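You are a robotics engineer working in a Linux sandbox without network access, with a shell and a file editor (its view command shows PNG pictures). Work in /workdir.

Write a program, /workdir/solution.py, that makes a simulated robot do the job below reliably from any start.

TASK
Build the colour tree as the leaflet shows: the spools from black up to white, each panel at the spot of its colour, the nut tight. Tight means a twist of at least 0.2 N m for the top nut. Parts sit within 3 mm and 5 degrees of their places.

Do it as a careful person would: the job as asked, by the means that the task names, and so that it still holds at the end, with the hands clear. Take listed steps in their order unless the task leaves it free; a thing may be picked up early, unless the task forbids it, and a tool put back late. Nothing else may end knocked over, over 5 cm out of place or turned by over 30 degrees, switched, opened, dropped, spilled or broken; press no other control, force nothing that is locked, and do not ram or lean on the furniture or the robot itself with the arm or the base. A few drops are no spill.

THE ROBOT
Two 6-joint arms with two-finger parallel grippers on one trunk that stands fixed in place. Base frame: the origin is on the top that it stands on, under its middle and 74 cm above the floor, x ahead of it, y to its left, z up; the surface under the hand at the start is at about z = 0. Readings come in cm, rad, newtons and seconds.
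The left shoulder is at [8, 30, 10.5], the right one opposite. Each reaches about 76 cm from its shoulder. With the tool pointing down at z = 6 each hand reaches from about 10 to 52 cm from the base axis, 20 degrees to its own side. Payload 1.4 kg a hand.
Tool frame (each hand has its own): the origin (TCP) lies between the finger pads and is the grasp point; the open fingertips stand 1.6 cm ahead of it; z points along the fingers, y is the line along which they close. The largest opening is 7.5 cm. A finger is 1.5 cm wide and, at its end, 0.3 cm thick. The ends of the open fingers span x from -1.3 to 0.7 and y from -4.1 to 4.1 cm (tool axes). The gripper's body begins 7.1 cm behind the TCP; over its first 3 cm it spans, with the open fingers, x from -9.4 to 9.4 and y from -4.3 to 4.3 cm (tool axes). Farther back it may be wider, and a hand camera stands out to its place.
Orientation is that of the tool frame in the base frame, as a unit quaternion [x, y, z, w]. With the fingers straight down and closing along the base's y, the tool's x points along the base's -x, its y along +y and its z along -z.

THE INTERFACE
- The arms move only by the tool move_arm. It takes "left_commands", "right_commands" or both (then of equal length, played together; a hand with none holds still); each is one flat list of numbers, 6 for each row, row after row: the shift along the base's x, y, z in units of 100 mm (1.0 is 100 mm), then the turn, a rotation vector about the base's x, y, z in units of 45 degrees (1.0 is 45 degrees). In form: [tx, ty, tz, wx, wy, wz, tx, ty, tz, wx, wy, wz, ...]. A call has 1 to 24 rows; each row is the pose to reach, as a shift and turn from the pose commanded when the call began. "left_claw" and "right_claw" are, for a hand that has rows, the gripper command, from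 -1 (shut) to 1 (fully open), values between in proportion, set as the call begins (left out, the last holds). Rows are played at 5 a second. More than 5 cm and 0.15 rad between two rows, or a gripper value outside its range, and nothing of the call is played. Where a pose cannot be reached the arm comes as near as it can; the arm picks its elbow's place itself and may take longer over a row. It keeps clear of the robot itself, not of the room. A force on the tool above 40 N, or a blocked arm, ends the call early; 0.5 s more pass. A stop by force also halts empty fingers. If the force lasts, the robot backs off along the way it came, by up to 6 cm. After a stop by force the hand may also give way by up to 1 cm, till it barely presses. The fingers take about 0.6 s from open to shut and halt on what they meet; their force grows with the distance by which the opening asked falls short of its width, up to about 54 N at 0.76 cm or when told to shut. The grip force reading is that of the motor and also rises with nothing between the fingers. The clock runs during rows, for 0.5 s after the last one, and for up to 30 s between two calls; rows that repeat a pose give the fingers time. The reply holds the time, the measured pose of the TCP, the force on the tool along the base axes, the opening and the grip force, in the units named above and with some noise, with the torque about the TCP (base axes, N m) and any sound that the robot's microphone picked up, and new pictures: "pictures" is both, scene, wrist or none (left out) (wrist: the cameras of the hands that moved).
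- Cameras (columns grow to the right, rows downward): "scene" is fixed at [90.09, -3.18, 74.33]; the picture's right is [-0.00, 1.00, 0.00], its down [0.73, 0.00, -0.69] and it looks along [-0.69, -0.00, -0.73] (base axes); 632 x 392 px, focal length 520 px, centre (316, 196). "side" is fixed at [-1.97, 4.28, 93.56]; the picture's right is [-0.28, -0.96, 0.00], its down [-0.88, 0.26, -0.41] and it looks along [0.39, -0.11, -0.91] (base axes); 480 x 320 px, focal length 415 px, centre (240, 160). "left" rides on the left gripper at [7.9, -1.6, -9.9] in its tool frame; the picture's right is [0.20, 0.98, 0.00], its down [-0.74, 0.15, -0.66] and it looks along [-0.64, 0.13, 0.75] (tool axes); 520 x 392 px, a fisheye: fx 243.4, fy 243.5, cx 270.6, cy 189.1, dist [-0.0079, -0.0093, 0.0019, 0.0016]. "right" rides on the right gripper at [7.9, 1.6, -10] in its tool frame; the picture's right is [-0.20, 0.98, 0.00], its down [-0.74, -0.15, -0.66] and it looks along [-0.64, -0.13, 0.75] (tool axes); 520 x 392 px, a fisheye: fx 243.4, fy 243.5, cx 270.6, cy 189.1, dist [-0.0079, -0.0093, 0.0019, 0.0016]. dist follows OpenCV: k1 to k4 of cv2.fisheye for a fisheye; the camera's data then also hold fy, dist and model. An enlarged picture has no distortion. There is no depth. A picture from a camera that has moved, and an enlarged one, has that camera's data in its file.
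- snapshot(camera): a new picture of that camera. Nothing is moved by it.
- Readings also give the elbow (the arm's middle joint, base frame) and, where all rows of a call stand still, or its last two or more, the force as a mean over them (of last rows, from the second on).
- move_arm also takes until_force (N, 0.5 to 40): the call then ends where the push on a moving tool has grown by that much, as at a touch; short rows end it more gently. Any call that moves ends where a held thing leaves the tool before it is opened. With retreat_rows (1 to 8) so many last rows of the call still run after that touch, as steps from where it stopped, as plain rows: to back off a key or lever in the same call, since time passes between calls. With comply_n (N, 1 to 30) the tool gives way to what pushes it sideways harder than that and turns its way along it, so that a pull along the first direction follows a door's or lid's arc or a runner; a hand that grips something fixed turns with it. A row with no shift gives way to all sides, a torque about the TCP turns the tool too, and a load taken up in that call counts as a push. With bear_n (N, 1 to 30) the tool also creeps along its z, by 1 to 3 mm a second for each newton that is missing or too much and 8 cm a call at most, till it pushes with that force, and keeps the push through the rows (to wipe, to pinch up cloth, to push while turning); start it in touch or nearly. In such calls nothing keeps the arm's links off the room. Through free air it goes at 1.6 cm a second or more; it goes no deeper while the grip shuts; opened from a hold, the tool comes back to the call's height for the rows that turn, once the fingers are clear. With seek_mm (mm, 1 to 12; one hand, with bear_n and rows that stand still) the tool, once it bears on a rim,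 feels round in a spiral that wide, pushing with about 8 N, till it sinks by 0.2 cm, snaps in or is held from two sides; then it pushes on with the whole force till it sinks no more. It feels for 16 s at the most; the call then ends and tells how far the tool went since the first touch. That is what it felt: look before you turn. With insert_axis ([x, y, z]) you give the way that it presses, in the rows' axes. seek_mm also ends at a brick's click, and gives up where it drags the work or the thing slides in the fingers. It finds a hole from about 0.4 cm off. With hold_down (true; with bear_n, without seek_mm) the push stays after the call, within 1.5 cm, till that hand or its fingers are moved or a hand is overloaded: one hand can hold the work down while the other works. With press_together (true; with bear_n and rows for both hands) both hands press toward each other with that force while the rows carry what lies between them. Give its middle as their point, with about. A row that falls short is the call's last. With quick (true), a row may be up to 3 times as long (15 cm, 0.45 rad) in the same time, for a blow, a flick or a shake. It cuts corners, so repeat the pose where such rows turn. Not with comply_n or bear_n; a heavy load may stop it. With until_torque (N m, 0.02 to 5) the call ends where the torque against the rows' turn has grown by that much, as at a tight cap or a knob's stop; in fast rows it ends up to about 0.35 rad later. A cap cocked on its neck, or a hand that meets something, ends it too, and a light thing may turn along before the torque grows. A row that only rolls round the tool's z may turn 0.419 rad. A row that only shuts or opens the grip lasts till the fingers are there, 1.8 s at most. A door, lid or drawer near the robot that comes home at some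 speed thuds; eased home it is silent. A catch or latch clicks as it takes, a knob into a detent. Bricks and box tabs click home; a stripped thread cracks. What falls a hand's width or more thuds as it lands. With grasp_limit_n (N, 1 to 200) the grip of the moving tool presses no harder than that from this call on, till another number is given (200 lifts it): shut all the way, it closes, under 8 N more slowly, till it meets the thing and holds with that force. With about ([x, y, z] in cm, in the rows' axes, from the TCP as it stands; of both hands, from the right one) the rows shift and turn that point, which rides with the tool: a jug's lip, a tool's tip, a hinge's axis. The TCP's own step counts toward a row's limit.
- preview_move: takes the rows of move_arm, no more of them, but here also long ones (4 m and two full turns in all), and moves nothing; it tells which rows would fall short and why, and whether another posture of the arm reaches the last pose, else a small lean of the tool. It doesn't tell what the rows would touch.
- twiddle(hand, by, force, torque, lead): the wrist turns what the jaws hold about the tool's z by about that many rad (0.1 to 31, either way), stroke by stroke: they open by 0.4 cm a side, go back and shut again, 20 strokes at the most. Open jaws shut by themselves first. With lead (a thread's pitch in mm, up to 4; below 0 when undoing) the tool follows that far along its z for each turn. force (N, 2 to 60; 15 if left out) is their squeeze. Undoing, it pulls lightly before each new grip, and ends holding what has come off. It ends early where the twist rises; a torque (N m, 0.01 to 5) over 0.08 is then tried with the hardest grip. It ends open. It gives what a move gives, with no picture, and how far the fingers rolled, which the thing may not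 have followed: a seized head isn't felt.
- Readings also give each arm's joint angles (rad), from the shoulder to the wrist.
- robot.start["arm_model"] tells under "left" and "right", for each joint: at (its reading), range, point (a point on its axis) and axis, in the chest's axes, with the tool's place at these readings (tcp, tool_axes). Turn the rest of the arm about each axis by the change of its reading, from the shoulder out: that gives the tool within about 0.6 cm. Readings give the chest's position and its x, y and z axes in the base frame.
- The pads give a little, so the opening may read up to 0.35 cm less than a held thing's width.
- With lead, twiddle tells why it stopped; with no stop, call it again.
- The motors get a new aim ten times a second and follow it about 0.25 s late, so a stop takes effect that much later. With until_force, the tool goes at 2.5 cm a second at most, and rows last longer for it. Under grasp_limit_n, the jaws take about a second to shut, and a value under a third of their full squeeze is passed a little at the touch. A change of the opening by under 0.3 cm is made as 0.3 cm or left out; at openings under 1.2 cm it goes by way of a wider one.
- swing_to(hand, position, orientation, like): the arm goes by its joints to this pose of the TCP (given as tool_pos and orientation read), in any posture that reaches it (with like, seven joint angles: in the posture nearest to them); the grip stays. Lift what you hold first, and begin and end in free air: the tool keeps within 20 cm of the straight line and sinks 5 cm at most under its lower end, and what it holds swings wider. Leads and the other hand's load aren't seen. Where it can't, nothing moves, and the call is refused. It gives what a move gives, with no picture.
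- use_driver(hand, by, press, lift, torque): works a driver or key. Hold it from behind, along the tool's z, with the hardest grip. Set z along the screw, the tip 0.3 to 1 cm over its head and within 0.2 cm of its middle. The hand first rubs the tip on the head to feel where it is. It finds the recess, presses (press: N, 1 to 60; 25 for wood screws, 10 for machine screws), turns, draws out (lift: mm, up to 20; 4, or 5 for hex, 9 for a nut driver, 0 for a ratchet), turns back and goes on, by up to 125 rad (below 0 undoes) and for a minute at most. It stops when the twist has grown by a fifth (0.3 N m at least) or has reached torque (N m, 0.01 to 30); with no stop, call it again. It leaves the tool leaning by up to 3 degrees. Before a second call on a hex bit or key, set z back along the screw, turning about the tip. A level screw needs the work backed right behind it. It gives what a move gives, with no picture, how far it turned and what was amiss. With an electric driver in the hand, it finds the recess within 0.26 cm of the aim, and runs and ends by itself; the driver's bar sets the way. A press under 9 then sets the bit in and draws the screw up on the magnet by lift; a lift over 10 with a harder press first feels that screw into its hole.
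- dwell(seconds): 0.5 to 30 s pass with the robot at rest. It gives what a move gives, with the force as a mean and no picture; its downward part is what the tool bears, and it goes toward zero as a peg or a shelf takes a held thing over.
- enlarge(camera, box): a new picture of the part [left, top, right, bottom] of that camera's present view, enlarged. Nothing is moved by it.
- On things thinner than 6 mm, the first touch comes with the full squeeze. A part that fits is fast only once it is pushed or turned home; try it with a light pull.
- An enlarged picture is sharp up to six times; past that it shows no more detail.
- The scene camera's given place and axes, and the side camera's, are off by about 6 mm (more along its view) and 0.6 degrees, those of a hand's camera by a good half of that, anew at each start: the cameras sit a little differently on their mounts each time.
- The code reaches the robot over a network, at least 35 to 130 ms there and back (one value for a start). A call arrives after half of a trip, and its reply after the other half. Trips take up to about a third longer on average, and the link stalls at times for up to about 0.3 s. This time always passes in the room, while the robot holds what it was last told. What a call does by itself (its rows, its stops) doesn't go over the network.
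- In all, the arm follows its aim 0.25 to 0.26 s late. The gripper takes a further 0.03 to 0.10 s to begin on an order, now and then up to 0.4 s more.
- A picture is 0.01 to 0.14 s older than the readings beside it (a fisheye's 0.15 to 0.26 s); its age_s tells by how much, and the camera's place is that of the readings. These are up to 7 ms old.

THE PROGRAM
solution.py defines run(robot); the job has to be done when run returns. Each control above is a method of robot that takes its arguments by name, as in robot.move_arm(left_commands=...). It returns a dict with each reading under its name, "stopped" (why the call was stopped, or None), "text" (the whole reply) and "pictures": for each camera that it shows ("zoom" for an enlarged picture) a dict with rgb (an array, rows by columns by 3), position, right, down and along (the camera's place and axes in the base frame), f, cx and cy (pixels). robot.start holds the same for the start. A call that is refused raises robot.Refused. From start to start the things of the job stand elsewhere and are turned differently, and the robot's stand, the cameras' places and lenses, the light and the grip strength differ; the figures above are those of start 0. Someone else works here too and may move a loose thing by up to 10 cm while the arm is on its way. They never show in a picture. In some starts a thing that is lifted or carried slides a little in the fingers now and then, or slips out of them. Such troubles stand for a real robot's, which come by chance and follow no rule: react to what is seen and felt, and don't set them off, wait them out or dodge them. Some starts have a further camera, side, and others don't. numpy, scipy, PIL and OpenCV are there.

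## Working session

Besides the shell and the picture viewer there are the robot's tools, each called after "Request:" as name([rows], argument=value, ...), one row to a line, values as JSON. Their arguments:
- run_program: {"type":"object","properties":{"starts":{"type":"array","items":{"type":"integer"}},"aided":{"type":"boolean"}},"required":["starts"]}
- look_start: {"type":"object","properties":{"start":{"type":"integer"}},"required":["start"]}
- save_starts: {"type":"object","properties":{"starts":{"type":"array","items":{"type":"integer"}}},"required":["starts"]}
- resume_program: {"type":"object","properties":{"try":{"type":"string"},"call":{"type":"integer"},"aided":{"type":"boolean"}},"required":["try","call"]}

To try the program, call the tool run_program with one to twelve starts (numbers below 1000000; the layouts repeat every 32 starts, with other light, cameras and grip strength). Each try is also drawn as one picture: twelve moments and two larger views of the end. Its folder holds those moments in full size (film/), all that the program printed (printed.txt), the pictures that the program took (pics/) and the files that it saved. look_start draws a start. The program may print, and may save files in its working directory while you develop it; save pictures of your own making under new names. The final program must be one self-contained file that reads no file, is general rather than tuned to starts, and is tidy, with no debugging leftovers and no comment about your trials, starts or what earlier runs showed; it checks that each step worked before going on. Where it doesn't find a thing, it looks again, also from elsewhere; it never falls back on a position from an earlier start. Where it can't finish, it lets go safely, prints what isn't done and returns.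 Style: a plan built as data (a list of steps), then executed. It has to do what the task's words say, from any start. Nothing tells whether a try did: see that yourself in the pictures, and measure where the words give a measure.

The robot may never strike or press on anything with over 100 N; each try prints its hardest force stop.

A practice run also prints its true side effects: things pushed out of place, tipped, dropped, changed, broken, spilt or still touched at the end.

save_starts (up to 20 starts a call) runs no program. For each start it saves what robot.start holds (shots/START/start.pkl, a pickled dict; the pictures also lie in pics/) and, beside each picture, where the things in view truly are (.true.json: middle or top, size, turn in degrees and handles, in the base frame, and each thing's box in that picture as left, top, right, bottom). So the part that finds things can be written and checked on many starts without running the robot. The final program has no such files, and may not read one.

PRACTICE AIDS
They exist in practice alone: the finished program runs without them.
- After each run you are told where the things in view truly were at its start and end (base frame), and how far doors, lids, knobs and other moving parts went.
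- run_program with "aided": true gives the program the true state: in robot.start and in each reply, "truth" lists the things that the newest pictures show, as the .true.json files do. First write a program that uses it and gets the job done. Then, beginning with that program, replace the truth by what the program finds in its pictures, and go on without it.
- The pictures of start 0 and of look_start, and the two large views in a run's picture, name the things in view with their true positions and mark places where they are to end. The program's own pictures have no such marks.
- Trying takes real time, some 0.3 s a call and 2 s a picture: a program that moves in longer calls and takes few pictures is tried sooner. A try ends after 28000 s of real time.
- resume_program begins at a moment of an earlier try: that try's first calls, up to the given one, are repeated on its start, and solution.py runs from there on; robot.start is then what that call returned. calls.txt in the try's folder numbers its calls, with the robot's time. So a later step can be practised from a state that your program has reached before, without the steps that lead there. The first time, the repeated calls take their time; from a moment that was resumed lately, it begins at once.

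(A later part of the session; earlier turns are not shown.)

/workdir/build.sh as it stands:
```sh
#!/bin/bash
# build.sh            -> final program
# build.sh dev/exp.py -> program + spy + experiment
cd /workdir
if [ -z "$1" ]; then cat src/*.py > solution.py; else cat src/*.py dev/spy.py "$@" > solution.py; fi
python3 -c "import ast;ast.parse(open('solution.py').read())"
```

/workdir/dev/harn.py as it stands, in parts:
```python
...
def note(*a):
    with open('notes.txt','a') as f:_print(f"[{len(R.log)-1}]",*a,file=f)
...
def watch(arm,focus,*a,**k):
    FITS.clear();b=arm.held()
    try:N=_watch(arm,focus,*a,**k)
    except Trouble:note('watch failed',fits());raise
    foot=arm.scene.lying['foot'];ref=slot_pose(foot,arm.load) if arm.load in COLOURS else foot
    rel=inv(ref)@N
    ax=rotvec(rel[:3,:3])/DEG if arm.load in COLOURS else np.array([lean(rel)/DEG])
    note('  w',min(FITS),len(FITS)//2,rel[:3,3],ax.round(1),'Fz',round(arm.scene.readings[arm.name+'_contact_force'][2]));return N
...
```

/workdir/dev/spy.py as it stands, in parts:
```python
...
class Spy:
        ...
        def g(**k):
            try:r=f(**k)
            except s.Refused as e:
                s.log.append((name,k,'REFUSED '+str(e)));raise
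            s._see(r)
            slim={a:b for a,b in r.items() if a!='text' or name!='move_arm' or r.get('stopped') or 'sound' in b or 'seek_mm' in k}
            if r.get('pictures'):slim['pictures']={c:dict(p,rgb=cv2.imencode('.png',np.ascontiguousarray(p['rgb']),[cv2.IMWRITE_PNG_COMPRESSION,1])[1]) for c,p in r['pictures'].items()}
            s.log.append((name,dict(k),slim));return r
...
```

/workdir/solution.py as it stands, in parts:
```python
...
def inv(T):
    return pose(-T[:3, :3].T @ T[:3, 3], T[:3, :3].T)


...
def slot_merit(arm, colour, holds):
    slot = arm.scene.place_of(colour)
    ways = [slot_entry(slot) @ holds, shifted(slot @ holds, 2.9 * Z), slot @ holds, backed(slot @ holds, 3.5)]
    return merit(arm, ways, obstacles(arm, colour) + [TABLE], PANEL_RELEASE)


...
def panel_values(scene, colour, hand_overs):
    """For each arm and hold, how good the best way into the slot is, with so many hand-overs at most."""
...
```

```bash
cd /workdir && cat > dev/e21.py <<'E'
# whole run; the observer is forced for the later turned parts, and slot holds are noted
_bring=bring_over_tip
def bring_over_tip(arm,tip):
    focus=_bring(arm,tip)
    if arm.load in ('black','white','disc','nut'):
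        note('  forced observer');watch(arm,focus,anew=True)
    return focus
_pis=put_in_slot
def put_in_slot(arm):
    h=inv(arm.grip);note(' slot hold',arm.name,round(np.degrees(np.arctan2(h[0,2],-h[2,2]))),h[[0,2],3],'merit',round(float(slot_merit(arm,arm.load,h)),2),'best',round(panel_values(arm.scene,arm.load,0).max(),2));_pis(arm)
_ho=hand_over
def hand_over(g):
    h=inv(g.grip);note(' hand over from',g.name,round(np.degrees(np.arctan2(h[0,2],-h[2,2]))),h[[0,2],3],'merit',round(float(slot_merit(g,g.load,h)),2));return _ho(g)
E
./build.sh dev/harn.py dev/e21.py && python dev/undef.py solution.py
```

```text
unused local radius in drum
unused local z0 in drum
unused local z1 in drum
unused local x in drum
unused local y in drum
unused local T in moved
unused local .0 in genexpr
unused local opening in hand_solids
unused local camera_y in hand_solids
unused local side in hand_solids
unused local r in load_balls
unused local .0 in genexpr
unused local .0 in genexpr
unused local .0 in genexpr
unused local left in leaflet_zone
unused local right in leaflet_zone
unused local .0 in genexpr
unused local q in nearest
unused local .0 in genexpr
unused local z0 in flank_edges
unused local z1 in flank_edges
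unused local step in flank_edges
unused local half in flank_edges
unused local middle in slot_edges
unused local along in slot_edges
unused local across in slot_edges
unused local eye in lambda
unused local .0 in genexpr
unused local k in genexpr
unused local .0 in genexpr
unused local .0 in genexpr
unused local .0 in genexpr
unused local tries in fit
unused local .0 in genexpr
unused local .0 in genexpr
unused local .0 in genexpr
unused local .0 in genexpr
unused local .0 in genexpr
unused local .0 in genexpr
unused local centre in circles
unused local a in circles
unused local .0 in genexpr
unused local .0 in genexpr
unused local middle in propped
unused local headings in ways_to_rest
unused local .0 in genexpr
unused local .0 in genexpr
unused local .0 in genexpr
unused local .0 in genexpr
unused local .0 in genexpr
unused local left_out in things
unused local T in slopes
unused local now in slopes
unused local .0 in genexpr
unused local hand in bias
unused local aim in slide
unused local rate in withdraw
unused local T in rise
unused local outward in rise
unused local up in rise
unused local name in round_holds
unused local z in loose_holds
unused local tools in rod_merit
unused local holds in panel_values
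unused local .0 in genexpr
unused local .0 in genexpr
unused local worth in choose_panel_pick
unused local T in round_values
unused local holds in round_values
unused local .0 in genexpr
unused local way in choose_drag
unused local .0 in genexpr
unused local points in look
unused local solids in post_observer
unused local .0 in genexpr
unused local .0 in genexpr
unused local .0 in genexpr
unused local worth in true_up
unused local .0 in genexpr
unused local z in swing
unused local .0 in genexpr
unused local .0 in genexpr
unused local .0 in genexpr
unused local .0 in genexpr
unused local .0 in genexpr
unused local .0 in genexpr
unused local .0 in genexpr
unused local .0 in genexpr
unused local .0 in genexpr
unused local .0 in genexpr
unused local .0 in genexpr
unused local s in save
unused local sc in terr
unused local ref in terr
unused local .0 in genexpr
unused local b in watch
unused local .0 in genexpr
unused local .0 in genexpr
unused ['QUIET', 'drop_test', 'resume', 'which']
unused method Spy save
```

Request:
run_program(starts=[26,314,346,313,312,307], aided=true)

```text
start 26: the program ran to its end; ended at 2427 s after 1853 calls; force stops 0; side effects: none; picture: runs/047_start26/film.png
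truly, at the start (base frame, cm): colour tree foot middle [43.1, 12.9, 8.2], turned 173.0 degrees; black spool middle [17.1, -0.9, 1.2], turned -110.0 degrees; dark grey spool middle [29.0, 22.3, 1.2], turned 108.0 degrees; middle grey spool middle [24.1, -4.3, 1.2], turned -19.0 degrees; light grey spool middle [24.5, 2.1, 1.2], turned 86.0 degrees; white spool middle [17.0, 29.8, 1.2], turned -103.0 degrees; red colour panel middle [41.9, -7.9, 7.4], turned 22.0 degrees; orange colour panel middle [43.3, 38.8, 7.4], turned -31.0 degrees; yellow colour panel middle [44.2, -13.6, 7.4], turned 22.0 degrees; green colour panel middle [39.6, -2.1, 7.4], turned 22.0 degrees; blue colour panel middle [40.1, 33.4, 7.4], turned -31.0 degrees; purple colour panel middle [46.4, 44.1, 7.4], turned -31.0 degrees; top disc middle [28.3, 30.3, 0.4], turned -159.0 degrees; top nut middle [8.2, -11.2, 0.9], turned -91.0 degrees; slotted stand middle [42.1, 39.2, 1.1], turned -31.0 degrees; slotted stand middle [40.8, -8.6, 1.1], turned 22.0 degrees
truly, at the end (base frame, cm): colour tree foot middle [43.1, 12.9, 8.2], turned 173.0 degrees; black spool middle [43.1, 12.8, 3.8], turned -45.0 degrees; dark grey spool middle [43.1, 12.9, 6.2], turned 173.0 degrees; middle grey spool middle [43.1, 12.8, 8.6], turned 54.0 degrees; light grey spool middle [43.1, 12.9, 11.0], turned 63.0 degrees; white spool middle [43.1, 12.9, 13.3], turned -2.0 degrees; red colour panel middle [37.3, 13.5, 7.8], turned 174.0 degrees; orange colour panel middle [39.7, 8.1, 7.8], turned -126.0 degrees; yellow colour panel middle [45.5, 7.5, 7.8], turned -67.0 degrees; green colour panel middle [49.0, 12.2, 7.8], turned -6.0 degrees; blue colour panel middle [46.9, 17.4, 7.7], turned 53.0 degrees; purple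 colour panel middle [40.8, 18.3, 7.8], turned 113.0 degrees; top disc middle [43.2, 12.9, 14.9], turned 124.0 degrees; top nut middle [43.1, 12.9, 16.2], turned 72.0 degrees; flat brush middle [27.2, -75.6, 17.1], turned 97.0 degrees; slotted stand middle [42.3, 39.4, 1.1], turned -31.0 degrees
[942] Trouble with "put the blue panel in its slot": the cameras do not see it where it should be
[1132] The blue panel is in its slot, but leans against one wall of it.
[1560] Trouble with "see that the yellow panel still stands upright": it is not where it was
[1661] Trouble with "see that the yellow panel still stands upright": it is not where it was
[1845] The blue panel is in its slot, but leans against one wall of it.
[1853] The colour tree is built.

start 314: the program ran to its end; ended at 2934 s after 2079 calls; force stops 0; side effects: none; picture: runs/047_start314/film.png
truly, at the start (base frame, cm): colour tree foot middle [43.1, 12.9, 8.2], turned 173.0 degrees; black spool middle [17.1, -0.9, 1.2], turned -110.0 degrees; dark grey spool middle [29.0, 22.3, 1.2], turned 108.0 degrees; middle grey spool middle [24.1, -4.3, 1.2], turned -19.0 degrees; light grey spool middle [24.5, 2.1, 1.2], turned 86.0 degrees; white spool middle [17.0, 29.8, 1.2], turned -103.0 degrees; red colour panel middle [41.9, -7.9, 7.4], turned 22.0 degrees; orange colour panel middle [43.3, 38.8, 7.4], turned -31.0 degrees; yellow colour panel middle [44.2, -13.6, 7.4], turned 22.0 degrees; green colour panel middle [39.6, -2.1, 7.4], turned 22.0 degrees; blue colour panel middle [40.1, 33.4, 7.4], turned -31.0 degrees; purple colour panel middle [46.4, 44.1, 7.4], turned -31.0 degrees; top disc middle [28.3, 30.3, 0.4], turned -159.0 degrees; top nut middle [8.2, -11.2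, 0.9], turned -91.0 degrees; slotted stand middle [42.1, 39.2, 1.1], turned -31.0 degrees; slotted stand middle [40.8, -8.6, 1.1], turned 22.0 degrees
truly, at the end (base frame, cm): colour tree foot middle [43.1, 12.9, 8.2], turned 173.0 degrees; black spool middle [43.1, 12.9, 3.8], turned -107.0 degrees; dark grey spool middle [43.1, 12.9, 6.2], turned 20.0 degrees; middle grey spool middle [43.1, 12.9, 8.6], turned 28.0 degrees; light grey spool middle [43.1, 12.9, 11.0], turned 42.0 degrees; white spool middle [43.1, 12.9, 13.4], turned -15.0 degrees; red colour panel middle [37.3, 13.6, 7.8], turned 174.0 degrees; orange colour panel middle [39.7, 8.1, 7.8], turned -127.0 degrees; yellow colour panel middle [45.5, 7.5, 7.8], turned -66.0 degrees; green colour panel middle [49.0, 12.2, 7.8], turned -7.0 degrees; blue colour panel middle [46.6, 17.6, 7.8], turned 54.0 degrees; purple colour panel middle [40.5, 18.2, 7.7], turned 113.0 degrees; top disc middle [29.5, 31.0, 0.4], turned -151.0 degrees; top nut middle [8.2, -11.2, 0.9], turned -91.0 degrees; slotted stand middle [42.3, 39.4, 1.1], turned -31.0 degrees; flat brush middle [27.2, -75.6, 17.1], turned 97.0 degrees
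[627] Trouble with "put the yellow panel in its slot": something is in the way of the left hand
[1349] Trouble with "put the disc on the rod": it is not to be found
[1439] Trouble with "put the disc on the rod": no hand can reach it
[1529] Trouble with "put the disc on the rod": no hand can reach it
[1618] Trouble with "put the disc on the rod": no hand can reach it
[1707] Trouble with "put the disc on the rod": no hand can reach it
[1793] Trouble with "put the disc on the rod": no hand can reach it
[1906] Trouble with "put the disc on the rod": no hand can reach it
[1992] Trouble with "put the disc on the rod": no hand can reach it
[2079] Trouble with "put the disc on the rod": no hand can reach it
[2079] Not done: put the disc on the rod; screw the nut on tight; see that the red panel still stands upright; see that the orange panel still stands upright; see that the yellow panel still stands upright; see that the green panel still stands upright; see that the blue panel still stands upright; see that the purple panel still stands upright; clear the hands

start 346: the program ran to its end; ended at 1896 s after 1489 calls; force stops 0; side effects: none; picture: runs/047_start346/film.png
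truly, at the start (base frame, cm): colour tree foot middle [43.1, 12.9, 8.2], turned 173.0 degrees; black spool middle [17.1, -0.9, 1.2], turned -110.0 degrees; dark grey spool middle [29.0, 22.3, 1.2], turned 108.0 degrees; middle grey spool middle [24.1, -4.3, 1.2], turned -19.0 degrees; light grey spool middle [24.5, 2.1, 1.2], turned 86.0 degrees; white spool middle [17.0, 29.8, 1.2], turned -103.0 degrees; red colour panel middle [41.9, -7.9, 7.4], turned 22.0 degrees; orange colour panel middle [43.3, 38.8, 7.4], turned -31.0 degrees; yellow colour panel middle [44.2, -13.6, 7.4], turned 22.0 degrees; green colour panel middle [39.6, -2.1, 7.4], turned 22.0 degrees; blue colour panel middle [40.1, 33.4, 7.4], turned -31.0 degrees; purple colour panel middle [46.4, 44.1, 7.4], turned -31.0 degrees; top disc middle [28.3, 30.3, 0.4], turned -159.0 degrees; top nut middle [8.2, -11.2, 0.9], turned -91.0 degrees; slotted stand middle [42.1, 39.2, 1.1], turned -31.0 degrees; slotted stand middle [40.8, -8.6, 1.1], turned 22.0 degrees
truly, at the end (base frame, cm): colour tree foot middle [43.1, 12.9, 8.2], turned 173.0 degrees; black spool middle [43.1, 12.9, 3.8], turned -97.0 degrees; dark grey spool middle [43.1, 12.9, 6.2], turned 136.0 degrees; middle grey spool middle [43.1, 12.9, 8.6], turned 36.0 degrees; light grey spool middle [43.1, 12.9, 11.0], turned 165.0 degrees; white spool middle [43.1, 12.9, 13.3], turned -142.0 degrees; red colour panel middle [37.3, 13.5, 7.8], turned 174.0 degrees; orange colour panel middle [39.6, 8.2, 7.8], turned -126.0 degrees; yellow colour panel middle [45.5, 7.5, 7.8], turned -67.0 degrees; green colour panel middle [49.0, 12.2, 7.8], turned -6.0 degrees; blue colour panel middle [46.9, 17.4, 7.7], turned 53.0 degrees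; purple colour panel middle [40.8, 18.3, 7.8], turned 113.0 degrees; top disc middle [43.1, 12.8, 14.9], turned 129.0 degrees; top nut middle [43.1, 12.9, 16.2], turned 70.0 degrees; flat brush middle [27.2, -75.6, 17.1], turned 97.0 degrees; flat brush middle [26.2, -76.1, 16.8], turned 98.0 degrees
[952] The blue panel is in its slot, but leans against one wall of it.
[1444] The blue panel is in its slot, but leans against one wall of it.
[1489] The colour tree is built.

start 313: the program ran to its end; ended at 1103 s after 899 calls; force stops 0; side effects: ct purple is still touched; picture: runs/047_start313/film.png
truly, at the start (base frame, cm): colour tree foot middle [39.6, 9.5, 8.2], turned -63.0 degrees; black spool middle [15.2, -10.2, 1.2], turned 87.0 degrees; dark grey spool middle [12.5, 10.3, 1.2], turned 40.0 degrees; middle grey spool middle [7.9, -10.9, 1.2], turned 69.0 degrees; light grey spool middle [21.0, -3.4, 1.2], turned 17.0 degrees; white spool middle [13.6, 21.5, 1.2], turned 104.0 degrees; red colour panel middle [39.5, -12.9, 7.4], turned 31.0 degrees; orange colour panel middle [38.5, 33.6, 7.4], turned -47.0 degrees; yellow colour panel middle [42.7, -18.2, 7.4], turned 31.0 degrees; green colour panel middle [36.3, -7.5, 7.4], turned 31.0 degrees; blue colour panel middle [33.9, 29.4, 7.4], turned -47.0 degrees; purple colour panel middle [43.0, 37.9, 7.4], turned -47.0 degrees; top disc middle [22.8, 6.3, 0.4], turned 89.0 degrees; top nut middle [21.6, -27.9, 0.9], turned -122.0 degrees; slotted stand middle [37.4, 34.4, 1.1], turned -47.0 degrees; slotted stand middle [38.5, -13.7, 1.1], turned 31.0 degrees
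truly, at the end (base frame, cm): colour tree foot middle [39.6, 9.5, 8.2], turned -63.0 degrees; black spool middle [39.6, 9.6, 3.8], turned 157.0 degrees; dark grey spool middle [39.7, 9.6, 6.2], turned -26.0 degrees; middle grey spool middle [39.6, 9.6, 8.6], turned -27.0 degrees; light grey spool middle [39.6, 9.6, 11.0], turned 52.0 degrees; white spool middle [39.7, 9.6, 13.4], turned -5.0 degrees; red colour panel middle [42.5, 4.4, 7.8], turned -63.0 degrees; orange colour panel middle [45.5, 9.3, 7.8], turned -3.0 degrees; yellow colour panel middle [42.8, 14.6, 7.8], turned 57.0 degrees; green colour panel middle [36.4, -7.5, 7.4], turned 31.0 degrees; blue colour panel middle [33.9, 29.4, 7.4], turned -47.0 degrees; purple colour panel middle [35.9, 4.0, 30.6], turned -123.0 degrees; top disc middle [22.8, 6.3, 0.4], turned 89.0 degrees; top nut middle [21.6, -27.9, 0.9], turned -122.0 degrees; slotted stand middle [38.6, -13.7, 1.1], turned 31.0 degrees; leaflet middle [64.4, 10.0, 13.3], turned -88.0 degrees
[863] Trouble with "put the purple panel in its slot": the left arm fell short
[867] Trouble with "put the purple panel in its slot": the left arm fell short
[871] Trouble with "put the purple panel in its slot": the left arm fell short
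[875] Trouble with "put the purple panel in its slot": the left arm fell short
[879] Trouble with "put the purple panel in its slot": the left arm fell short
[883] Trouble with "put the purple panel in its slot": the left arm fell short
[887] Trouble with "put the purple panel in its slot": the left arm fell short
[891] Trouble with "put the purple panel in its slot": the left arm fell short
[895] Trouble with "put the purple panel in its slot": the left arm fell short
[899] Not done: put the purple panel in its slot; put the blue panel in its slot; put the green panel in its slot; put the disc on the rod; screw the nut on tight; see that the red panel still stands upright; see that the orange panel still stands upright; see that the yellow panel still stands upright; see that the green panel still stands upright; see that the blue panel still stands upright; see that the purple panel still stands upright; clear the hands

start 312: the program ran to its end; ended at 1542 s after 1258 calls; force stops 0; side effects: none; picture: runs/047_start312/film.png
truly, at the start (base frame, cm): colour tree foot middle [40.1, 14.6, 8.2], turned 65.0 degrees; black spool middle [27.0, -4.4, 1.2], turned 13.0 degrees; dark grey spool middle [23.0, 20.9, 1.2], turned -152.0 degrees; middle grey spool middle [17.3, -13.3, 1.2], turned 157.0 degrees; light grey spool middle [17.1, 7.8, 1.2], turned -93.0 degrees; white spool middle [14.5, 27.9, 1.2], turned -71.0 degrees; red colour panel middle [41.6, -6.6, 7.4], turned 55.0 degrees; orange colour panel middle [44.3, 40.3, 7.4], turned -13.0 degrees; yellow colour panel middle [46.6, -10.2, 7.4], turned 55.0 degrees; green colour panel middle [36.5, -3.0, 7.4], turned 55.0 degrees; blue colour panel middle [42.9, 34.2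, 7.4], turned -13.0 degrees; purple colour panel middle [45.7, 46.3, 7.4], turned -13.0 degrees; top disc middle [27.4, 42.6, 0.4], turned -101.0 degrees; top nut middle [30.9, -25.2, 0.9], turned 97.0 degrees; slotted stand middle [41.0, -7.8, 1.1], turned 55.0 degrees; slotted stand middle [43.0, 40.4, 1.1], turned -13.0 degrees
truly, at the end (base frame, cm): colour tree foot middle [40.1, 14.6, 8.2], turned 65.0 degrees; black spool middle [40.1, 14.7, 3.8], turned -47.0 degrees; dark grey spool middle [40.1, 14.7, 6.2], turned -83.0 degrees; middle grey spool middle [40.1, 14.7, 8.6], turned -128.0 degrees; light grey spool middle [40.1, 14.7, 11.0], turned -19.0 degrees; white spool middle [40.2, 14.6, 13.3], turned 125.0 degrees; red colour panel middle [42.5, 20.0, 7.8], turned 65.0 degrees; orange colour panel middle [36.9, 19.5, 7.8], turned 125.0 degrees; yellow colour panel middle [34.2, 14.1, 7.8], turned -175.0 degrees; green colour panel middle [37.6, 9.2, 7.8], turned -115.0 degrees; blue colour panel middle [43.5, 9.8, 7.8], turned -54.0 degrees; purple colour panel middle [45.9, 15.2, 7.8], turned 5.0 degrees; top disc middle [40.2, 14.6, 14.9], turned -120.0 degrees; top nut middle [40.1, 14.6, 16.2], turned 171.0 degrees; slotted stand middle [43.2, 40.4, 1.1], turned -13.0 degrees; flat brush middle [27.2, -75.6, 17.1], turned 97.0 degrees
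[1258] The colour tree is built.

start 307: the program ran to its end; ended at 1677 s after 1315 calls; force stops 0; side effects: none; picture: runs/047_start307/film.png
truly, at the start (base frame, cm): colour tree foot middle [42.9, 14.3, 8.2], turned -8.0 degrees; black spool middle [19.5, -3.2, 1.2], turned 83.0 degrees; dark grey spool middle [27.1, 23.3, 1.2], turned -167.0 degrees; middle grey spool middle [21.9, -12.4, 1.2], turned -26.0 degrees; light grey spool middle [22.7, 17.0, 1.2], turned -2.0 degrees; white spool middle [25.8, 33.7, 1.2], turned 88.0 degrees; red colour panel middle [40.5, -7.9, 7.4], turned 26.0 degrees; orange colour panel middle [42.3, 41.8, 7.4], turned -23.0 degrees; yellow colour panel middle [43.2, -13.5, 7.4], turned 26.0 degrees; green colour panel middle [37.7, -2.4, 7.4], turned 26.0 degrees; blue colour panel middle [39.9, 36.1, 7.4], turned -23.0 degrees; purple colour panel middle [44.8, 47.5, 7.4], turned -23.0 degrees; top disc middle [15.2, 23.1, 0.4], turned 148.0 degrees; top nut middle [10.4, -17.4, 0.9], turned -21.0 degrees; slotted stand middle [41.1, 42.1, 1.1], turned -23.0 degrees; slotted stand middle [39.5, -8.7, 1.1], turned 26.0 degrees
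truly, at the end (base frame, cm): colour tree foot middle [42.9, 14.3, 8.2], turned -8.0 degrees; black spool middle [42.9, 14.3, 3.8], turned 161.0 degrees; dark grey spool middle [42.9, 14.3, 6.2], turned 89.0 degrees; middle grey spool middle [42.9, 14.3, 8.6], turned 36.0 degrees; light grey spool middle [42.9, 14.3, 11.0], turned 85.0 degrees; white spool middle [42.9, 14.3, 13.3], turned 124.0 degrees; red colour panel middle [48.7, 13.5, 7.8], turned -7.0 degrees; orange colour panel middle [46.4, 18.9, 7.8], turned 53.0 degrees; yellow colour panel middle [40.7, 19.7, 7.8], turned 113.0 degrees; green colour panel middle [37.0, 15.0, 7.8], turned 173.0 degrees; blue colour panel middle [39.3, 9.6, 7.8], turned -128.0 degrees; purple colour panel middle [45.1, 8.9, 7.8], turned -67.0 degrees; top disc middle [42.8, 14.3, 14.9], turned -39.0 degrees; top nut middle [42.9, 14.3, 16.2], turned 102.0 degrees; slotted stand middle [41.2, 42.1, 1.1], turned -23.0 degrees; flat brush middle [27.2, -75.6, 17.1], turned 97.0 degrees
[894] Trouble with "put the disc on the rod": the right arm fell short
[1315] The colour tree is built.
```

```bash
cd /workdir; awk '/> put the purple/,0' runs/047_start313/notes.txt | cut -c1-200 | head -60; cat dev/dbg.py | head -70
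```

```text
[766] > put the purple panel in its slot
[773]  look l 0.70/298 [-0.5 -0.2  0.1] err[-0.17  0.38  0.01] tilt 1.3/2 yaw 0.9
[776]  look ss 0.87/147 [0.1 0.1 0. ] err[-0.13  0.45  0.03] tilt 1.1/2 yaw 0.5
[778]  loc l 0.66/165 [-0.2 -0.3 -0.2] err[-0.28  0.14 -0.15] tilt 2.2/2 yaw 0.1
[784]  empty True  cant 0.2
[786]  look ss 0.87/144 0.95/33 [0.1 0.4 0.2] err[-0.13  0.41  0.11] tilt 0.9/0 yaw 0.4
[788]  loc l 0.80/169 [-0.   0.2  0. ] err[-0.19  0.25 -0.06] tilt 0.1/0 yaw 0.6
[788]  hand over from left 57 [-0.88 12.63] merit -inf
[792]  look ss 0.76/149 0.64/144 [-0.1 -0.2  0.1] err[0.04 0.18 0.2 ] tilt 61.2/61 yaw 0.8
[794]  loc l 0.40/168 [ 0.  -0.2 -0. ] err[0.11 0.14 0.04] tilt 61.5/61 yaw 0.9
[798]  look ss 0.77/150 0.62/144 [-0.1  0.   0.1] err[0.04 0.2  0.15] tilt 61.2/61 yaw 0.8
[800]  loc r 0.61/228 [-0.2  0.1  0.2] err[-0.07  0.29  0.19] tilt 61.5/61 yaw 0.8
[809]  look ss 0.78/125 0.57/101 [ 0.  -0.  -0.1] err[-0.09  0.27  0.27] tilt 60.9/61 yaw 0.2
[811]  loc r 0.48/82 [ 0.1 -0.  -0.1] err[-0.09  0.28  0.19] tilt 61.2/61 yaw 0.1
[811]  hand over from right -61 [-0.33  8.25] merit -inf
[815]  look ss 0.84/55 0.89/52 [ 0.  -0.1  0.2] err[0.06 0.12 0.17] tilt 113.0/113 yaw 0.0
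[817]  loc r 0.47/74 [-0.1  0.1  0.1] err[-0.05  0.29  0.01] tilt 113.4/113 yaw 0.6
[822]  look ss 0.82/59 0.86/52 [ 0.1 -0.1  0.1] err[0.06 0.17 0.21] tilt 113.2/113 yaw 0.4
[824]  loc l 0.53/172 [ 0.1 -0.2  0.2] err[-0.01  0.14  0.24] tilt 113.5/113 yaw 0.6
[836]  look ss 0.70/107 0.62/86 [ 0.  0. -0.] err[0.08 0.2  0.18] tilt 113.1/113 yaw 0.2
[838]  loc l 0.33/176 [ 0.  -0.  -0.3] err[ 0.09  0.16 -0.04] tilt 113.2/113 yaw 0.3
[838]  hand over from left 135 [-0.29  2.89] merit -inf
[841]  look ss 0.72/140 0.46/137 [0.  0.1 0.2] err[0.09 0.23 0.22] tilt 98.7/99 yaw 0.8
[843]  loc l 0.37/174 [ 0.   0.1 -0.2] err[ 0.1   0.23 -0.21] tilt 99.0/99 yaw 0.9
[847]  look ss 0.72/140 0.46/138 [ 0.  -0.   0.4] err[0.17 0.2  0.11] tilt 98.9/99 yaw 0.9
[849]  loc r 0.67/179 [-0.1 -0.1  0.4] err[0.07 0.13 0.14] tilt 98.8/99 yaw 1.0
[857]  look ss 0.61/128 0.77/124 [0.1 0.2 0.2] err[0.18 0.22 0.07] tilt 99.2/99 yaw 1.2
[859]  loc r 0.72/147 [0.  0.3 0.1] err[0.07 0.32 0.01] tilt 98.9/99 yaw 1.2
[859]  slot hold right -60 [0.89 8.35] merit 1.39 best 1.52
[863] Trouble with "put the purple panel in its slot": the left arm fell short
[863] regain
[867] Trouble with "put the purple panel in its slot": the left arm fell short
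[867] regain
[871] Trouble with "put the purple panel in its slot": the left arm fell short
[871] regain
[875] Trouble with "put the purple panel in its slot": the left arm fell short
[875] regain
[879] Trouble with "put the purple panel in its slot": the left arm fell short
[879] regain
[883] Trouble with "put the purple panel in its slot": the left arm fell short
[883] regain
[887] Trouble with "put the purple panel in its slot": the left arm fell short
[887] regain
[891] Trouble with "put the purple panel in its slot": the left arm fell short
[891] regain
[895] Trouble with "put the purple panel in its slot": the left arm fell short
[899] Not done: put the purple panel in its slot; put the blue panel in its slot; put the green panel in its slot; put the disc on the rod; screw the nut on tight; see that the red panel still stands 
[899] cpu 125
import pickle,json,glob,time,sys
def draw(view,model,T,blockers=(),scale=1,im=None,col=None):
    if im is None:im=cv2.resize(np.uint8(np.clip(255*(view.rgb/255)**.8,0,255)),None,fx=scale,fy=scale,interpolation=cv2.INTER_CUBIC)
    s=Samples(view,model,T,blockers)
    if len(s.uv):
        o,w=s.candidates(3);m=(w*np.exp(-.5*o**2)).max(1)
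        for u,k in zip(s.uv,m):
            cv2.circle(im,tuple(np.int32(((u+.5)*scale-.5)*16)),16,col or ((0,255,0) if k>.5 else (255,255,0) if k>.2 else (255,0,255)),-1,cv2.LINE_AA,4)
    return im
def sheet(ims,path,cols=3):
    h=max(i.shape[0] for i in ims);w=max(i.shape[1] for i in ims);rows=(len(ims)+cols-1)//cols
    M=np.zeros((h*rows,w*cols,3),np.uint8)
    for k,i in enumerate(ims):M[k//cols*h:k//cols*h+i.shape[0],k%cols*w:k%cols*w+i.shape[1]]=i
    cv2.imwrite(path,M[...,::-1])
np.set_printoptions(precision=2,suppress=True,linewidth=170)

def load(run):
    return unstream(f'/workdir/runs/{run}/log.pkl')
def unstream(p):
    o=[]
    with open(p,'rb') as f:
        try:
            while 1:o.append(pickle.load(f))
        except (EOFError,pickle.UnpicklingError):pass
    return o[0] if isinstance(o[0],list) else o
def pic(p):
    return p if p['rgb'].ndim==3 else dict(p,rgb=cv2.imdecode(p['rgb'],cv2.IMREAD_COLOR))
class Stub:
    def __init__(s,start):s.start=start
def truths(run):
    th={}
    for n,k,r in load(run):
        if isinstance(r,dict):
            for t in r.get('truth') or []:th.setdefault(t['name'],t)
    return {n:true_pose(th[l],n) for n,l in LONG.items() if l in th}
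class Replay:
    class Refused(Exception):pass
    class Done(BaseException):pass
    def __init__(s,run,upto=None):
        s.log=[e for e in load(run) if e[0]!='mark'];s.start=s.log[0][2];s.i=0;s.upto=upto or len(s.log)-1
    def __getattr__(s,name):
        def g(**k):
            if s.i>=s.upto:raise s.Done('end')
            s.i+=1;n,kk,r=s.log[s.i]
            if n!=name or kk.get('camera')!=k.get('camera'):raise s.Done(f'diverged at {s.i}: {n} vs {name}')
            if isinstance(r,str):raise s.Refused(r)
            return dict(r,text=r.get('text',''),pictures={c:pic(p) for c,p in (r.get('pictures') or {}).items()})
        return g
class Recs:
    def __init__(s,d):
        d=d if d[0]=='/' else '/workdir/runs/'+d
        s.log=unstream(d+'/log.pkl');s.r=unstream(d+'/fits.pkl')
    def views(s,rec):
        out=[]
        for tag,T in rec['views']:
            v=View(pic(list(s.log[tag][2]['pictures'].values())[0]));v.T=T.copy();out.append(v)
        return out
    def model(s,rec):return tree_model(rec.get('parts') or {}) if rec['name']=='foot' else model_of(rec['name'])
    def blockers(s,rec):return [Solid(np.float64(c),np.float64(p)) for c,p in rec['blockers']]
    def show(s,rec,k=-1,T=None,scale=1):
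        return draw(s.views(rec)[k],s.model(rec),rec['T'] if T is None else T,s.blockers(rec),scale)
def state(run,tag,call=None):
    """scene as dumped, with the readings of the last move up to call"""
    g={};exec(open('/workdir/dev/harn.py').read().split('def restore')[1].split('def run(')[0].join(['def restore','']),globals())
    log=load(run);rd=[e[2] for e in log[:(call or len(log))+1] if isinstance(e[2],dict) and 'time' in e[2] and 'left_tool_pos' in e[2]][-1]
    return restore(Stub(rd),f'/workdir/runs/{run}/state_{tag}.pkl')
def nearest(arm,q,opening=None,cargo=None):
    sc=arm.scene
    named=[(n,moved(SHAPE[n],T)) for n,T in sc.lying.items()]+[('stand',sc.stands),('fix',FIXTURES),('leaf',sc.fixtures[len(FIXTURES):]),('table',[TABLE]),('other',sc.other(arm).solids())]
    return sorted((round(float(arm.clearance(q[None],s,opening,cargo)[0]),2),n) for n,s in named)[:3]
```

```bash
cd /workdir && awk '/> put the yellow/,/> put the orange/' runs/047_start314/notes.txt | cut -c1-220 | head -70; awk '/> put the disc/,0' runs/047_start314/notes.txt | cut -c1-250 | head -40
```

```text
[387] > put the yellow panel in its slot
[394]  look r 0.78/242 [ 0.2  0.1 -0.1] err[ 0.12 -0.04 -0.09] tilt 1.3/2 yaw 0.1
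[397]  loc r 0.65/216 [-0.  -0.2 -0. ] err[ 0.07 -0.15 -0.14] tilt 2.1/2 yaw 0.3
[402]  empty True  cant -0.0
[404]  loc r 0.70/184 [ 0.1 -0.  -0.1] err[ 0.2  -0.12 -0.01] tilt 1.1/0 yaw -0.2
[404]  hand over from right 36 [-0.2  11.46] merit -inf
[408]  look ss 0.55/145 0.77/135 [-0.1  0.1  0.2] err[ 0.31 -0.18  0.1 ] tilt 91.9/92 yaw -0.0
[410]  loc r 0.71/182 [ 0.1 -0.1  0.2] err[ 0.46 -0.33  0.03] tilt 92.2/92 yaw -0.1
[414]  look ss 0.54/145 0.77/135 [-0.2  0.1  0.1] err[ 0.18 -0.24  0.18] tilt 92.0/92 yaw -0.0
[416]  loc l 0.48/206 [-0.4 -0.1 -0. ] err[-0.01 -0.45  0.04] tilt 92.2/92 yaw -0.3
[426]  look ss 0.56/152 0.63/113 [0.2 0.2 0.1] err[ 0.21 -0.27  0.13] tilt 91.9/92 yaw 0.0
[428]  loc l 0.48/148 [ 0. -0. -0.] err[ 0.02 -0.49 -0.04] tilt 92.1/92 yaw -0.1
[428]  hand over from left -179 [-0.42  1.53] merit -inf
[430]  look ss 0.67/153 [ 0.3  0.4 -0. ] err[ 0.31 -0.23 -0.04] tilt 87.7/88 yaw 0.3
[432]  loc l 0.57/156 [ 0.3  0.  -0. ] err[ 0.26 -0.59 -0.13] tilt 87.4/88 yaw 0.0
[436]  look ss 0.63/153 0.74/135 [0.1 0.4 0.2] err[ 0.34 -0.14  0.03] tilt 87.6/88 yaw -0.4
[438]  loc r 0.67/216 [0.1 0.5 0.1] err[ 0.37 -0.05 -0.02] tilt 87.5/88 yaw -0.3
[449]  look ss 0.63/145 0.77/106 [-0.  -0.   0.2] err[ 0.33 -0.17  0.1 ] tilt 87.3/87 yaw 0.5
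[451]  loc r 0.69/86 [-0.  -0.1  0.1] err[ 0.29 -0.26  0.1 ] tilt 87.1/87 yaw 0.6
[451]  hand over from right 90 [-0.31  5.12] merit -inf
[455]  look ss 0.63/144 0.49/41 [0.2 0.1 0.2] err[ 0.15 -0.16  0.07] tilt 55.1/55 yaw -0.0
[457]  loc r 0.64/90 [ 0.1 -0.1  0. ] err[ 0.06 -0.3  -0.14] tilt 55.2/55 yaw -0.1
[461]  look ss 0.65/145 0.47/42 [0.1 0.1 0.2] err[ 0.17 -0.08  0.12] tilt 55.0/55 yaw 0.1
[463]  loc l 0.41/58 [0.1 0.2 0.2] err[ 0.14 -0.03  0.08] tilt 55.1/55 yaw 0.0
[472]  look ss 0.59/153 0.72/123 [ 0.  -0.1  0. ] err[ 0.12 -0.08  0.19] tilt 55.1/55 yaw -0.6
[474]  loc l 0.71/197 [-0.  -0.2 -0.2] err[ 0.07 -0.26  0.  ] tilt 55.0/55 yaw -0.6
[474]  slot hold left 37 [ 0.72 12.81] merit 1.36 best 1.34
[490]   w 0.53/299 3 [1.04 0.03 2.8 ] [ 1.   0.6 -0.3] Fz 0
[504]   w 0.57/281 3 [-0.02  0.07  1.83] [-0.2  0.6  0.5] Fz 0
[508]   tap lag 0.57 Fz 10 [-0.02 -0.12 -0.05]
[525]   w 0.55/281 3 [-0.07  0.11  1.74] [-0.5  0.7  0.3] Fz 1
[529]   tap lag -0.07 Fz 2 [-0.02  0.22 -0.63]
[537]   sway 0.24 true (2, np.float64(0.28)) w 3.0 0.79/521 0.49/197 0.53/246 0.84/27
[546]   sway 0.22 true (2, np.float64(0.28)) w 3.0 0.79/521 0.48/197 0.52/244 0.85/30
[555]   sway 0.19 true (2, np.float64(0.28)) w 3.0 0.79/532 0.47/193 0.52/242 0.79/30
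[564]   sway 0.19 true (2, np.float64(0.28)) w 3.0 0.79/532 0.46/187 0.53/242 0.73/30
[573]   sway 0.19 true (2, np.float64(0.28)) w 3.0 0.80/531 0.47/187 0.53/242 0.79/33
[582]   sway 0.17 true (1, np.float64(0.28)) w 3.0 0.79/530 0.47/187 0.50/246 0.76/33
[591]   sway 0.19 true (2, np.float64(0.28)) w 3.0 0.79/505 0.47/197 0.51/248 0.84/30
[600]   sway 0.2 true (2, np.float64(0.28)) w 3.0 0.79/526 0.47/183 0.50/244 0.74/33
[612]  sits yellow False 0.73/511 0.87/207 0.52/239 0.73/441 0.54/292 0.75/158 [0.05 0.06 0.03] [ 3.8 -0.  -0.2]
[620]  look l 0.67/296 [0.1 0.2 0. ] err[ 0.2  -0.12  0.15] tilt 4.7/3 yaw 0.1
[624]  loc l 0.60/56 [ 0.3  0.2 -0.1] err[0.49 0.05 0.09] tilt 5.0/3 yaw 0.9
[627] Trouble with "put the yellow panel in its slot": something is in the way of the left hand
[627] regain
[712]  look ss 0.11/126 0.59/123 0.59/123 0.11/126 [-0.  -0.1 -0. ] err[ 0.25 -0.16 -0.  ] tilt 0.0/0
[713]  look ss 0.40/72 [0. 0. 0.] err[ 18.16 -21.19   2.6 ] tilt 0.0/0
[714]  look ss 0.37/72 [0. 0. 0.] err[ 17.98 -21.58   2.59] tilt 0.0/0
[715]  look ss 0.24/82 [0. 0. 0.] err[ 17.8  -22.73   2.6 ] tilt 0.0/0
[716]  look ss 0.38/74 [0. 0. 0.] err[ 17.56 -21.48   2.6 ] tilt 0.0/0
[717]  look ss 0.31/100 [0. 0. 0.] err[ 18.46 -15.96   2.6 ] tilt 0.0/0
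[718]  look ss 0.31/100 [0. 0. 0.] err[ 18.31 -15.99   2.6 ] tilt 0.0/0
[741]  look ss 0.13/126 0.58/123 0.58/123 0.13/126 [-0.  -0.1 -0. ] err[ 0.25 -0.16 -0.  ] tilt 0.0/0
[742]  look ss 0.39/124 [0. 0. 0.] err[ 29.21 -29.08   0.  ] tilt 0.0/0
[743]  look ss 0.30/125 [0. 0. 0.] err[ 29.   -11.68  -0.  ] tilt 0.0/0
[744]  look ss 0.39/72 [0. 0. 0.] err[ 18.16 -21.19   2.6 ] tilt 0.0/0
[745]  look ss 0.35/71 [0. 0. 0.] err[ 17.98 -21.58   2.59] tilt 0.0/0
[746]  look ss 0.27/82 [0. 0. 0.] err[ 17.8  -22.73   2.6 ] tilt 0.0/0
[747]  look ss 0.41/72 [ 0.3 -0.   0. ] err[ 17.9  -21.52   2.6 ] tilt 0.0/0
[748]  look ss 0.31/100 [0. 0. 0.] err[ 18.46 -15.96   2.6 ] tilt 0.0/0
[749]  look ss 0.33/100 [0. 0. 0.] err[ 18.31 -15.99   2.6 ] tilt 0.0/0
[787]  look ss 0.13/126 0.59/123 0.59/123 0.13/126 [ 0. -0. -0.] err[ 0.25 -0.16 -0.  ] tilt 0.0/0
[788]  look ss 0.30/125 [0. 0. 0.] err[ 28.86 -11.1    0.  ] tilt 0.0/0
[789]  look ss 0.39/70 [0. 0. 0.] err[ 18.19 -21.21   2.6 ] tilt 0.0/0
[790]  look ss 0.37/70 [0. 0. 0.] err[ 18.02 -21.44   2.59] tilt 0.0/0
[791]  look ss 0.38/72 [0. 0. 0.] err[ 17.65 -21.     2.6 ] tilt 0.0/0
[792]  look ss 0.35/72 [0. 0. 0.] err[ 17.21 -21.29   2.6 ] tilt 0.0/0
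[793]  look ss 0.34/75 [0. 0. 0.] err[ 17.73 -22.18   2.6 ] tilt 0.0/0
[794]  look ss 0.32/100 [0. 0. 0.] err[ 18.47 -16.05   2.6 ] tilt 0.0/0
[794] survey foot [ 0.3 -0.2] 0.5 red 0.3/0 ora 0.3/-0 yel 0.3/0 gre 0.3/-0 blu 0.4/-0 pur 0.5/-1 dis MISSING nut 0.5 base [[-1.3, 0.2], [-1.1, -0.1]] t 1189
[1349] > put the disc on the rod
[1349] Trouble with "put the disc on the rod": it is not to be found
[1349] regain
[1433]  look ss 0.15/126 0.62/124 0.62/124 0.15/126 [ 0.1  0.  -0. ] err[ 0.26 -0.18 -0.  ] tilt 0.0/0
[1434]  look ss 0.41/124 [0.3 1.1 0. ] err[ 29.22 -29.33  -0.  ] tilt 0.0/0
[1435]  look ss 0.39/61 [0. 0. 0.] err[ 17.9  -21.87   2.6 ] tilt 0.0/0
[1436]  look ss 0.41/64 [ 0.2  0.1 -0. ] err[ 17.86 -21.69   2.6 ] tilt 0.0/0
[1437]  look ss 0.41/61 [ 0.  -0.1  0. ] err[ 17.8  -21.52   2.6 ] tilt 0.0/0
[1438]  look ss 0.35/123 [0. 0. 0.] err[ 12.63 -23.41  14.6 ] tilt 0.0/0
[1439]  look ss 0.40/72 [ 0.1 -0.1  0. ] err[ 14.05 -13.17   2.61] tilt 0.0/0
[1439] survey foot [ 0.3 -0.2] 0.5 dis 26.4 nut 0.3 base [[-1.3, -0.0], [-1.1, -0.1]] t 1988
[1439] DRAG disc (array([29.5, 31. ,  0.4]), 0, -151.0)
[1439] Trouble with "put the disc on the rod": no hand can reach it
[1439] regain
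[1524]  look ss 0.12/126 0.60/124 0.60/124 0.13/126 [ 0. -0. -0.] err[ 0.27 -0.17 -0.  ] tilt 0.0/0
[1525]  look ss 0.39/65 [0. 0. 0.] err[ 17.74 -21.82   2.6 ] tilt 0.0/0
[1526]  look ss 0.36/65 [0. 0. 0.] err[ 17.87 -21.92   2.6 ] tilt 0.0/0
[1527]  look ss 0.38/124 [0. 0. 0.] err[ 13.07 -22.62  14.6 ] tilt 0.0/0
[1528]  look ss 0.42/124 [0.9 0.2 0. ] err[ 14.99 -22.31  14.6 ] tilt 0.0/0
[1529]  look ss 0.40/124 [-0.   0.4 -0. ] err[ 15.05 -22.38  14.6 ] tilt 0.0/0
[1529] survey foot [ 0.3 -0.2] 0.5 dis 23.4 nut 0.3 base [[-1.2, 0.1], [-1.1, -0.2]] t 2120
[1529] DRAG disc (array([29.5, 31. ,  0.4]), 0, -151.0)
[1529] Trouble with "put the disc on the rod": no hand can reach it
[1529] regain
[1612]  look ss 0.11/126 0.61/124 0.61/124 0.10/126 [ 0. -0. -0.] err[ 0.28 -0.16  0.  ] tilt 0.0/0
[1613]  look ss 0.45/57 [ 0.  0. -0.] err[ 17.78 -21.45   2.6 ] tilt 0.0/0
[1614]  look ss 0.40/64 [0. 0. 0.] err[ 17.87 -21.89   2.6 ] tilt 0.0/0
[1615]  look ss 0.43/60 [ 0.3  0.1 -0. ] err[ 17.91 -21.61   2.6 ] tilt 0.0/0
[1616]  look ss 0.30/76 [0. 0. 0.] err[ 17.3  -22.35   2.6 ] tilt 0.0/0
[1617]  look ss 0.36/124 [0. 0. 0.] err[ 16.46 -21.25  14.59] tilt 0.0/0
[1618]  look ss 0.37/124 [0. 0. 0.] err[ 16.25 -21.28  14.6 ] tilt 0.0/0
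[1618] survey foot [ 0.3 -0.2] 0.5 dis 27.6 nut 0.3 base [[-1.2, 0.1], [-1.1, -0.2]] t 2247
[1618] DRAG disc (array([29.5, 31. ,  0.4]), 0, -151.0)
[1618] Trouble with "put the disc on the rod": no hand can reach it
[1618] regain
[1701]  look ss 0.10/126 0.62/124 0.62/124 0.11/126 [ 0.1 -0.  -0. ] err[ 0.29 -0.16 -0.  ] tilt 0.0/0
[1702]  look ss 0.38/124 [0. 0. 0.] err[ 28.99 -30.58  -0.  ] tilt 0.0/0
[1703]  look ss 0.40/68 [0.1 0.1 0. ] err[ 17.93 -21.86   2.6 ] tilt 0.0/0
[1704]  look ss 0.38/42 [0. 0. 0.] err[ 17.77 -21.13   2.6 ] tilt 0.0/0
[1705]  look ss 0.39/58 [0. 0. 0.] err[ 17.95 -21.15   2.6 ] tilt 0.0/0
```

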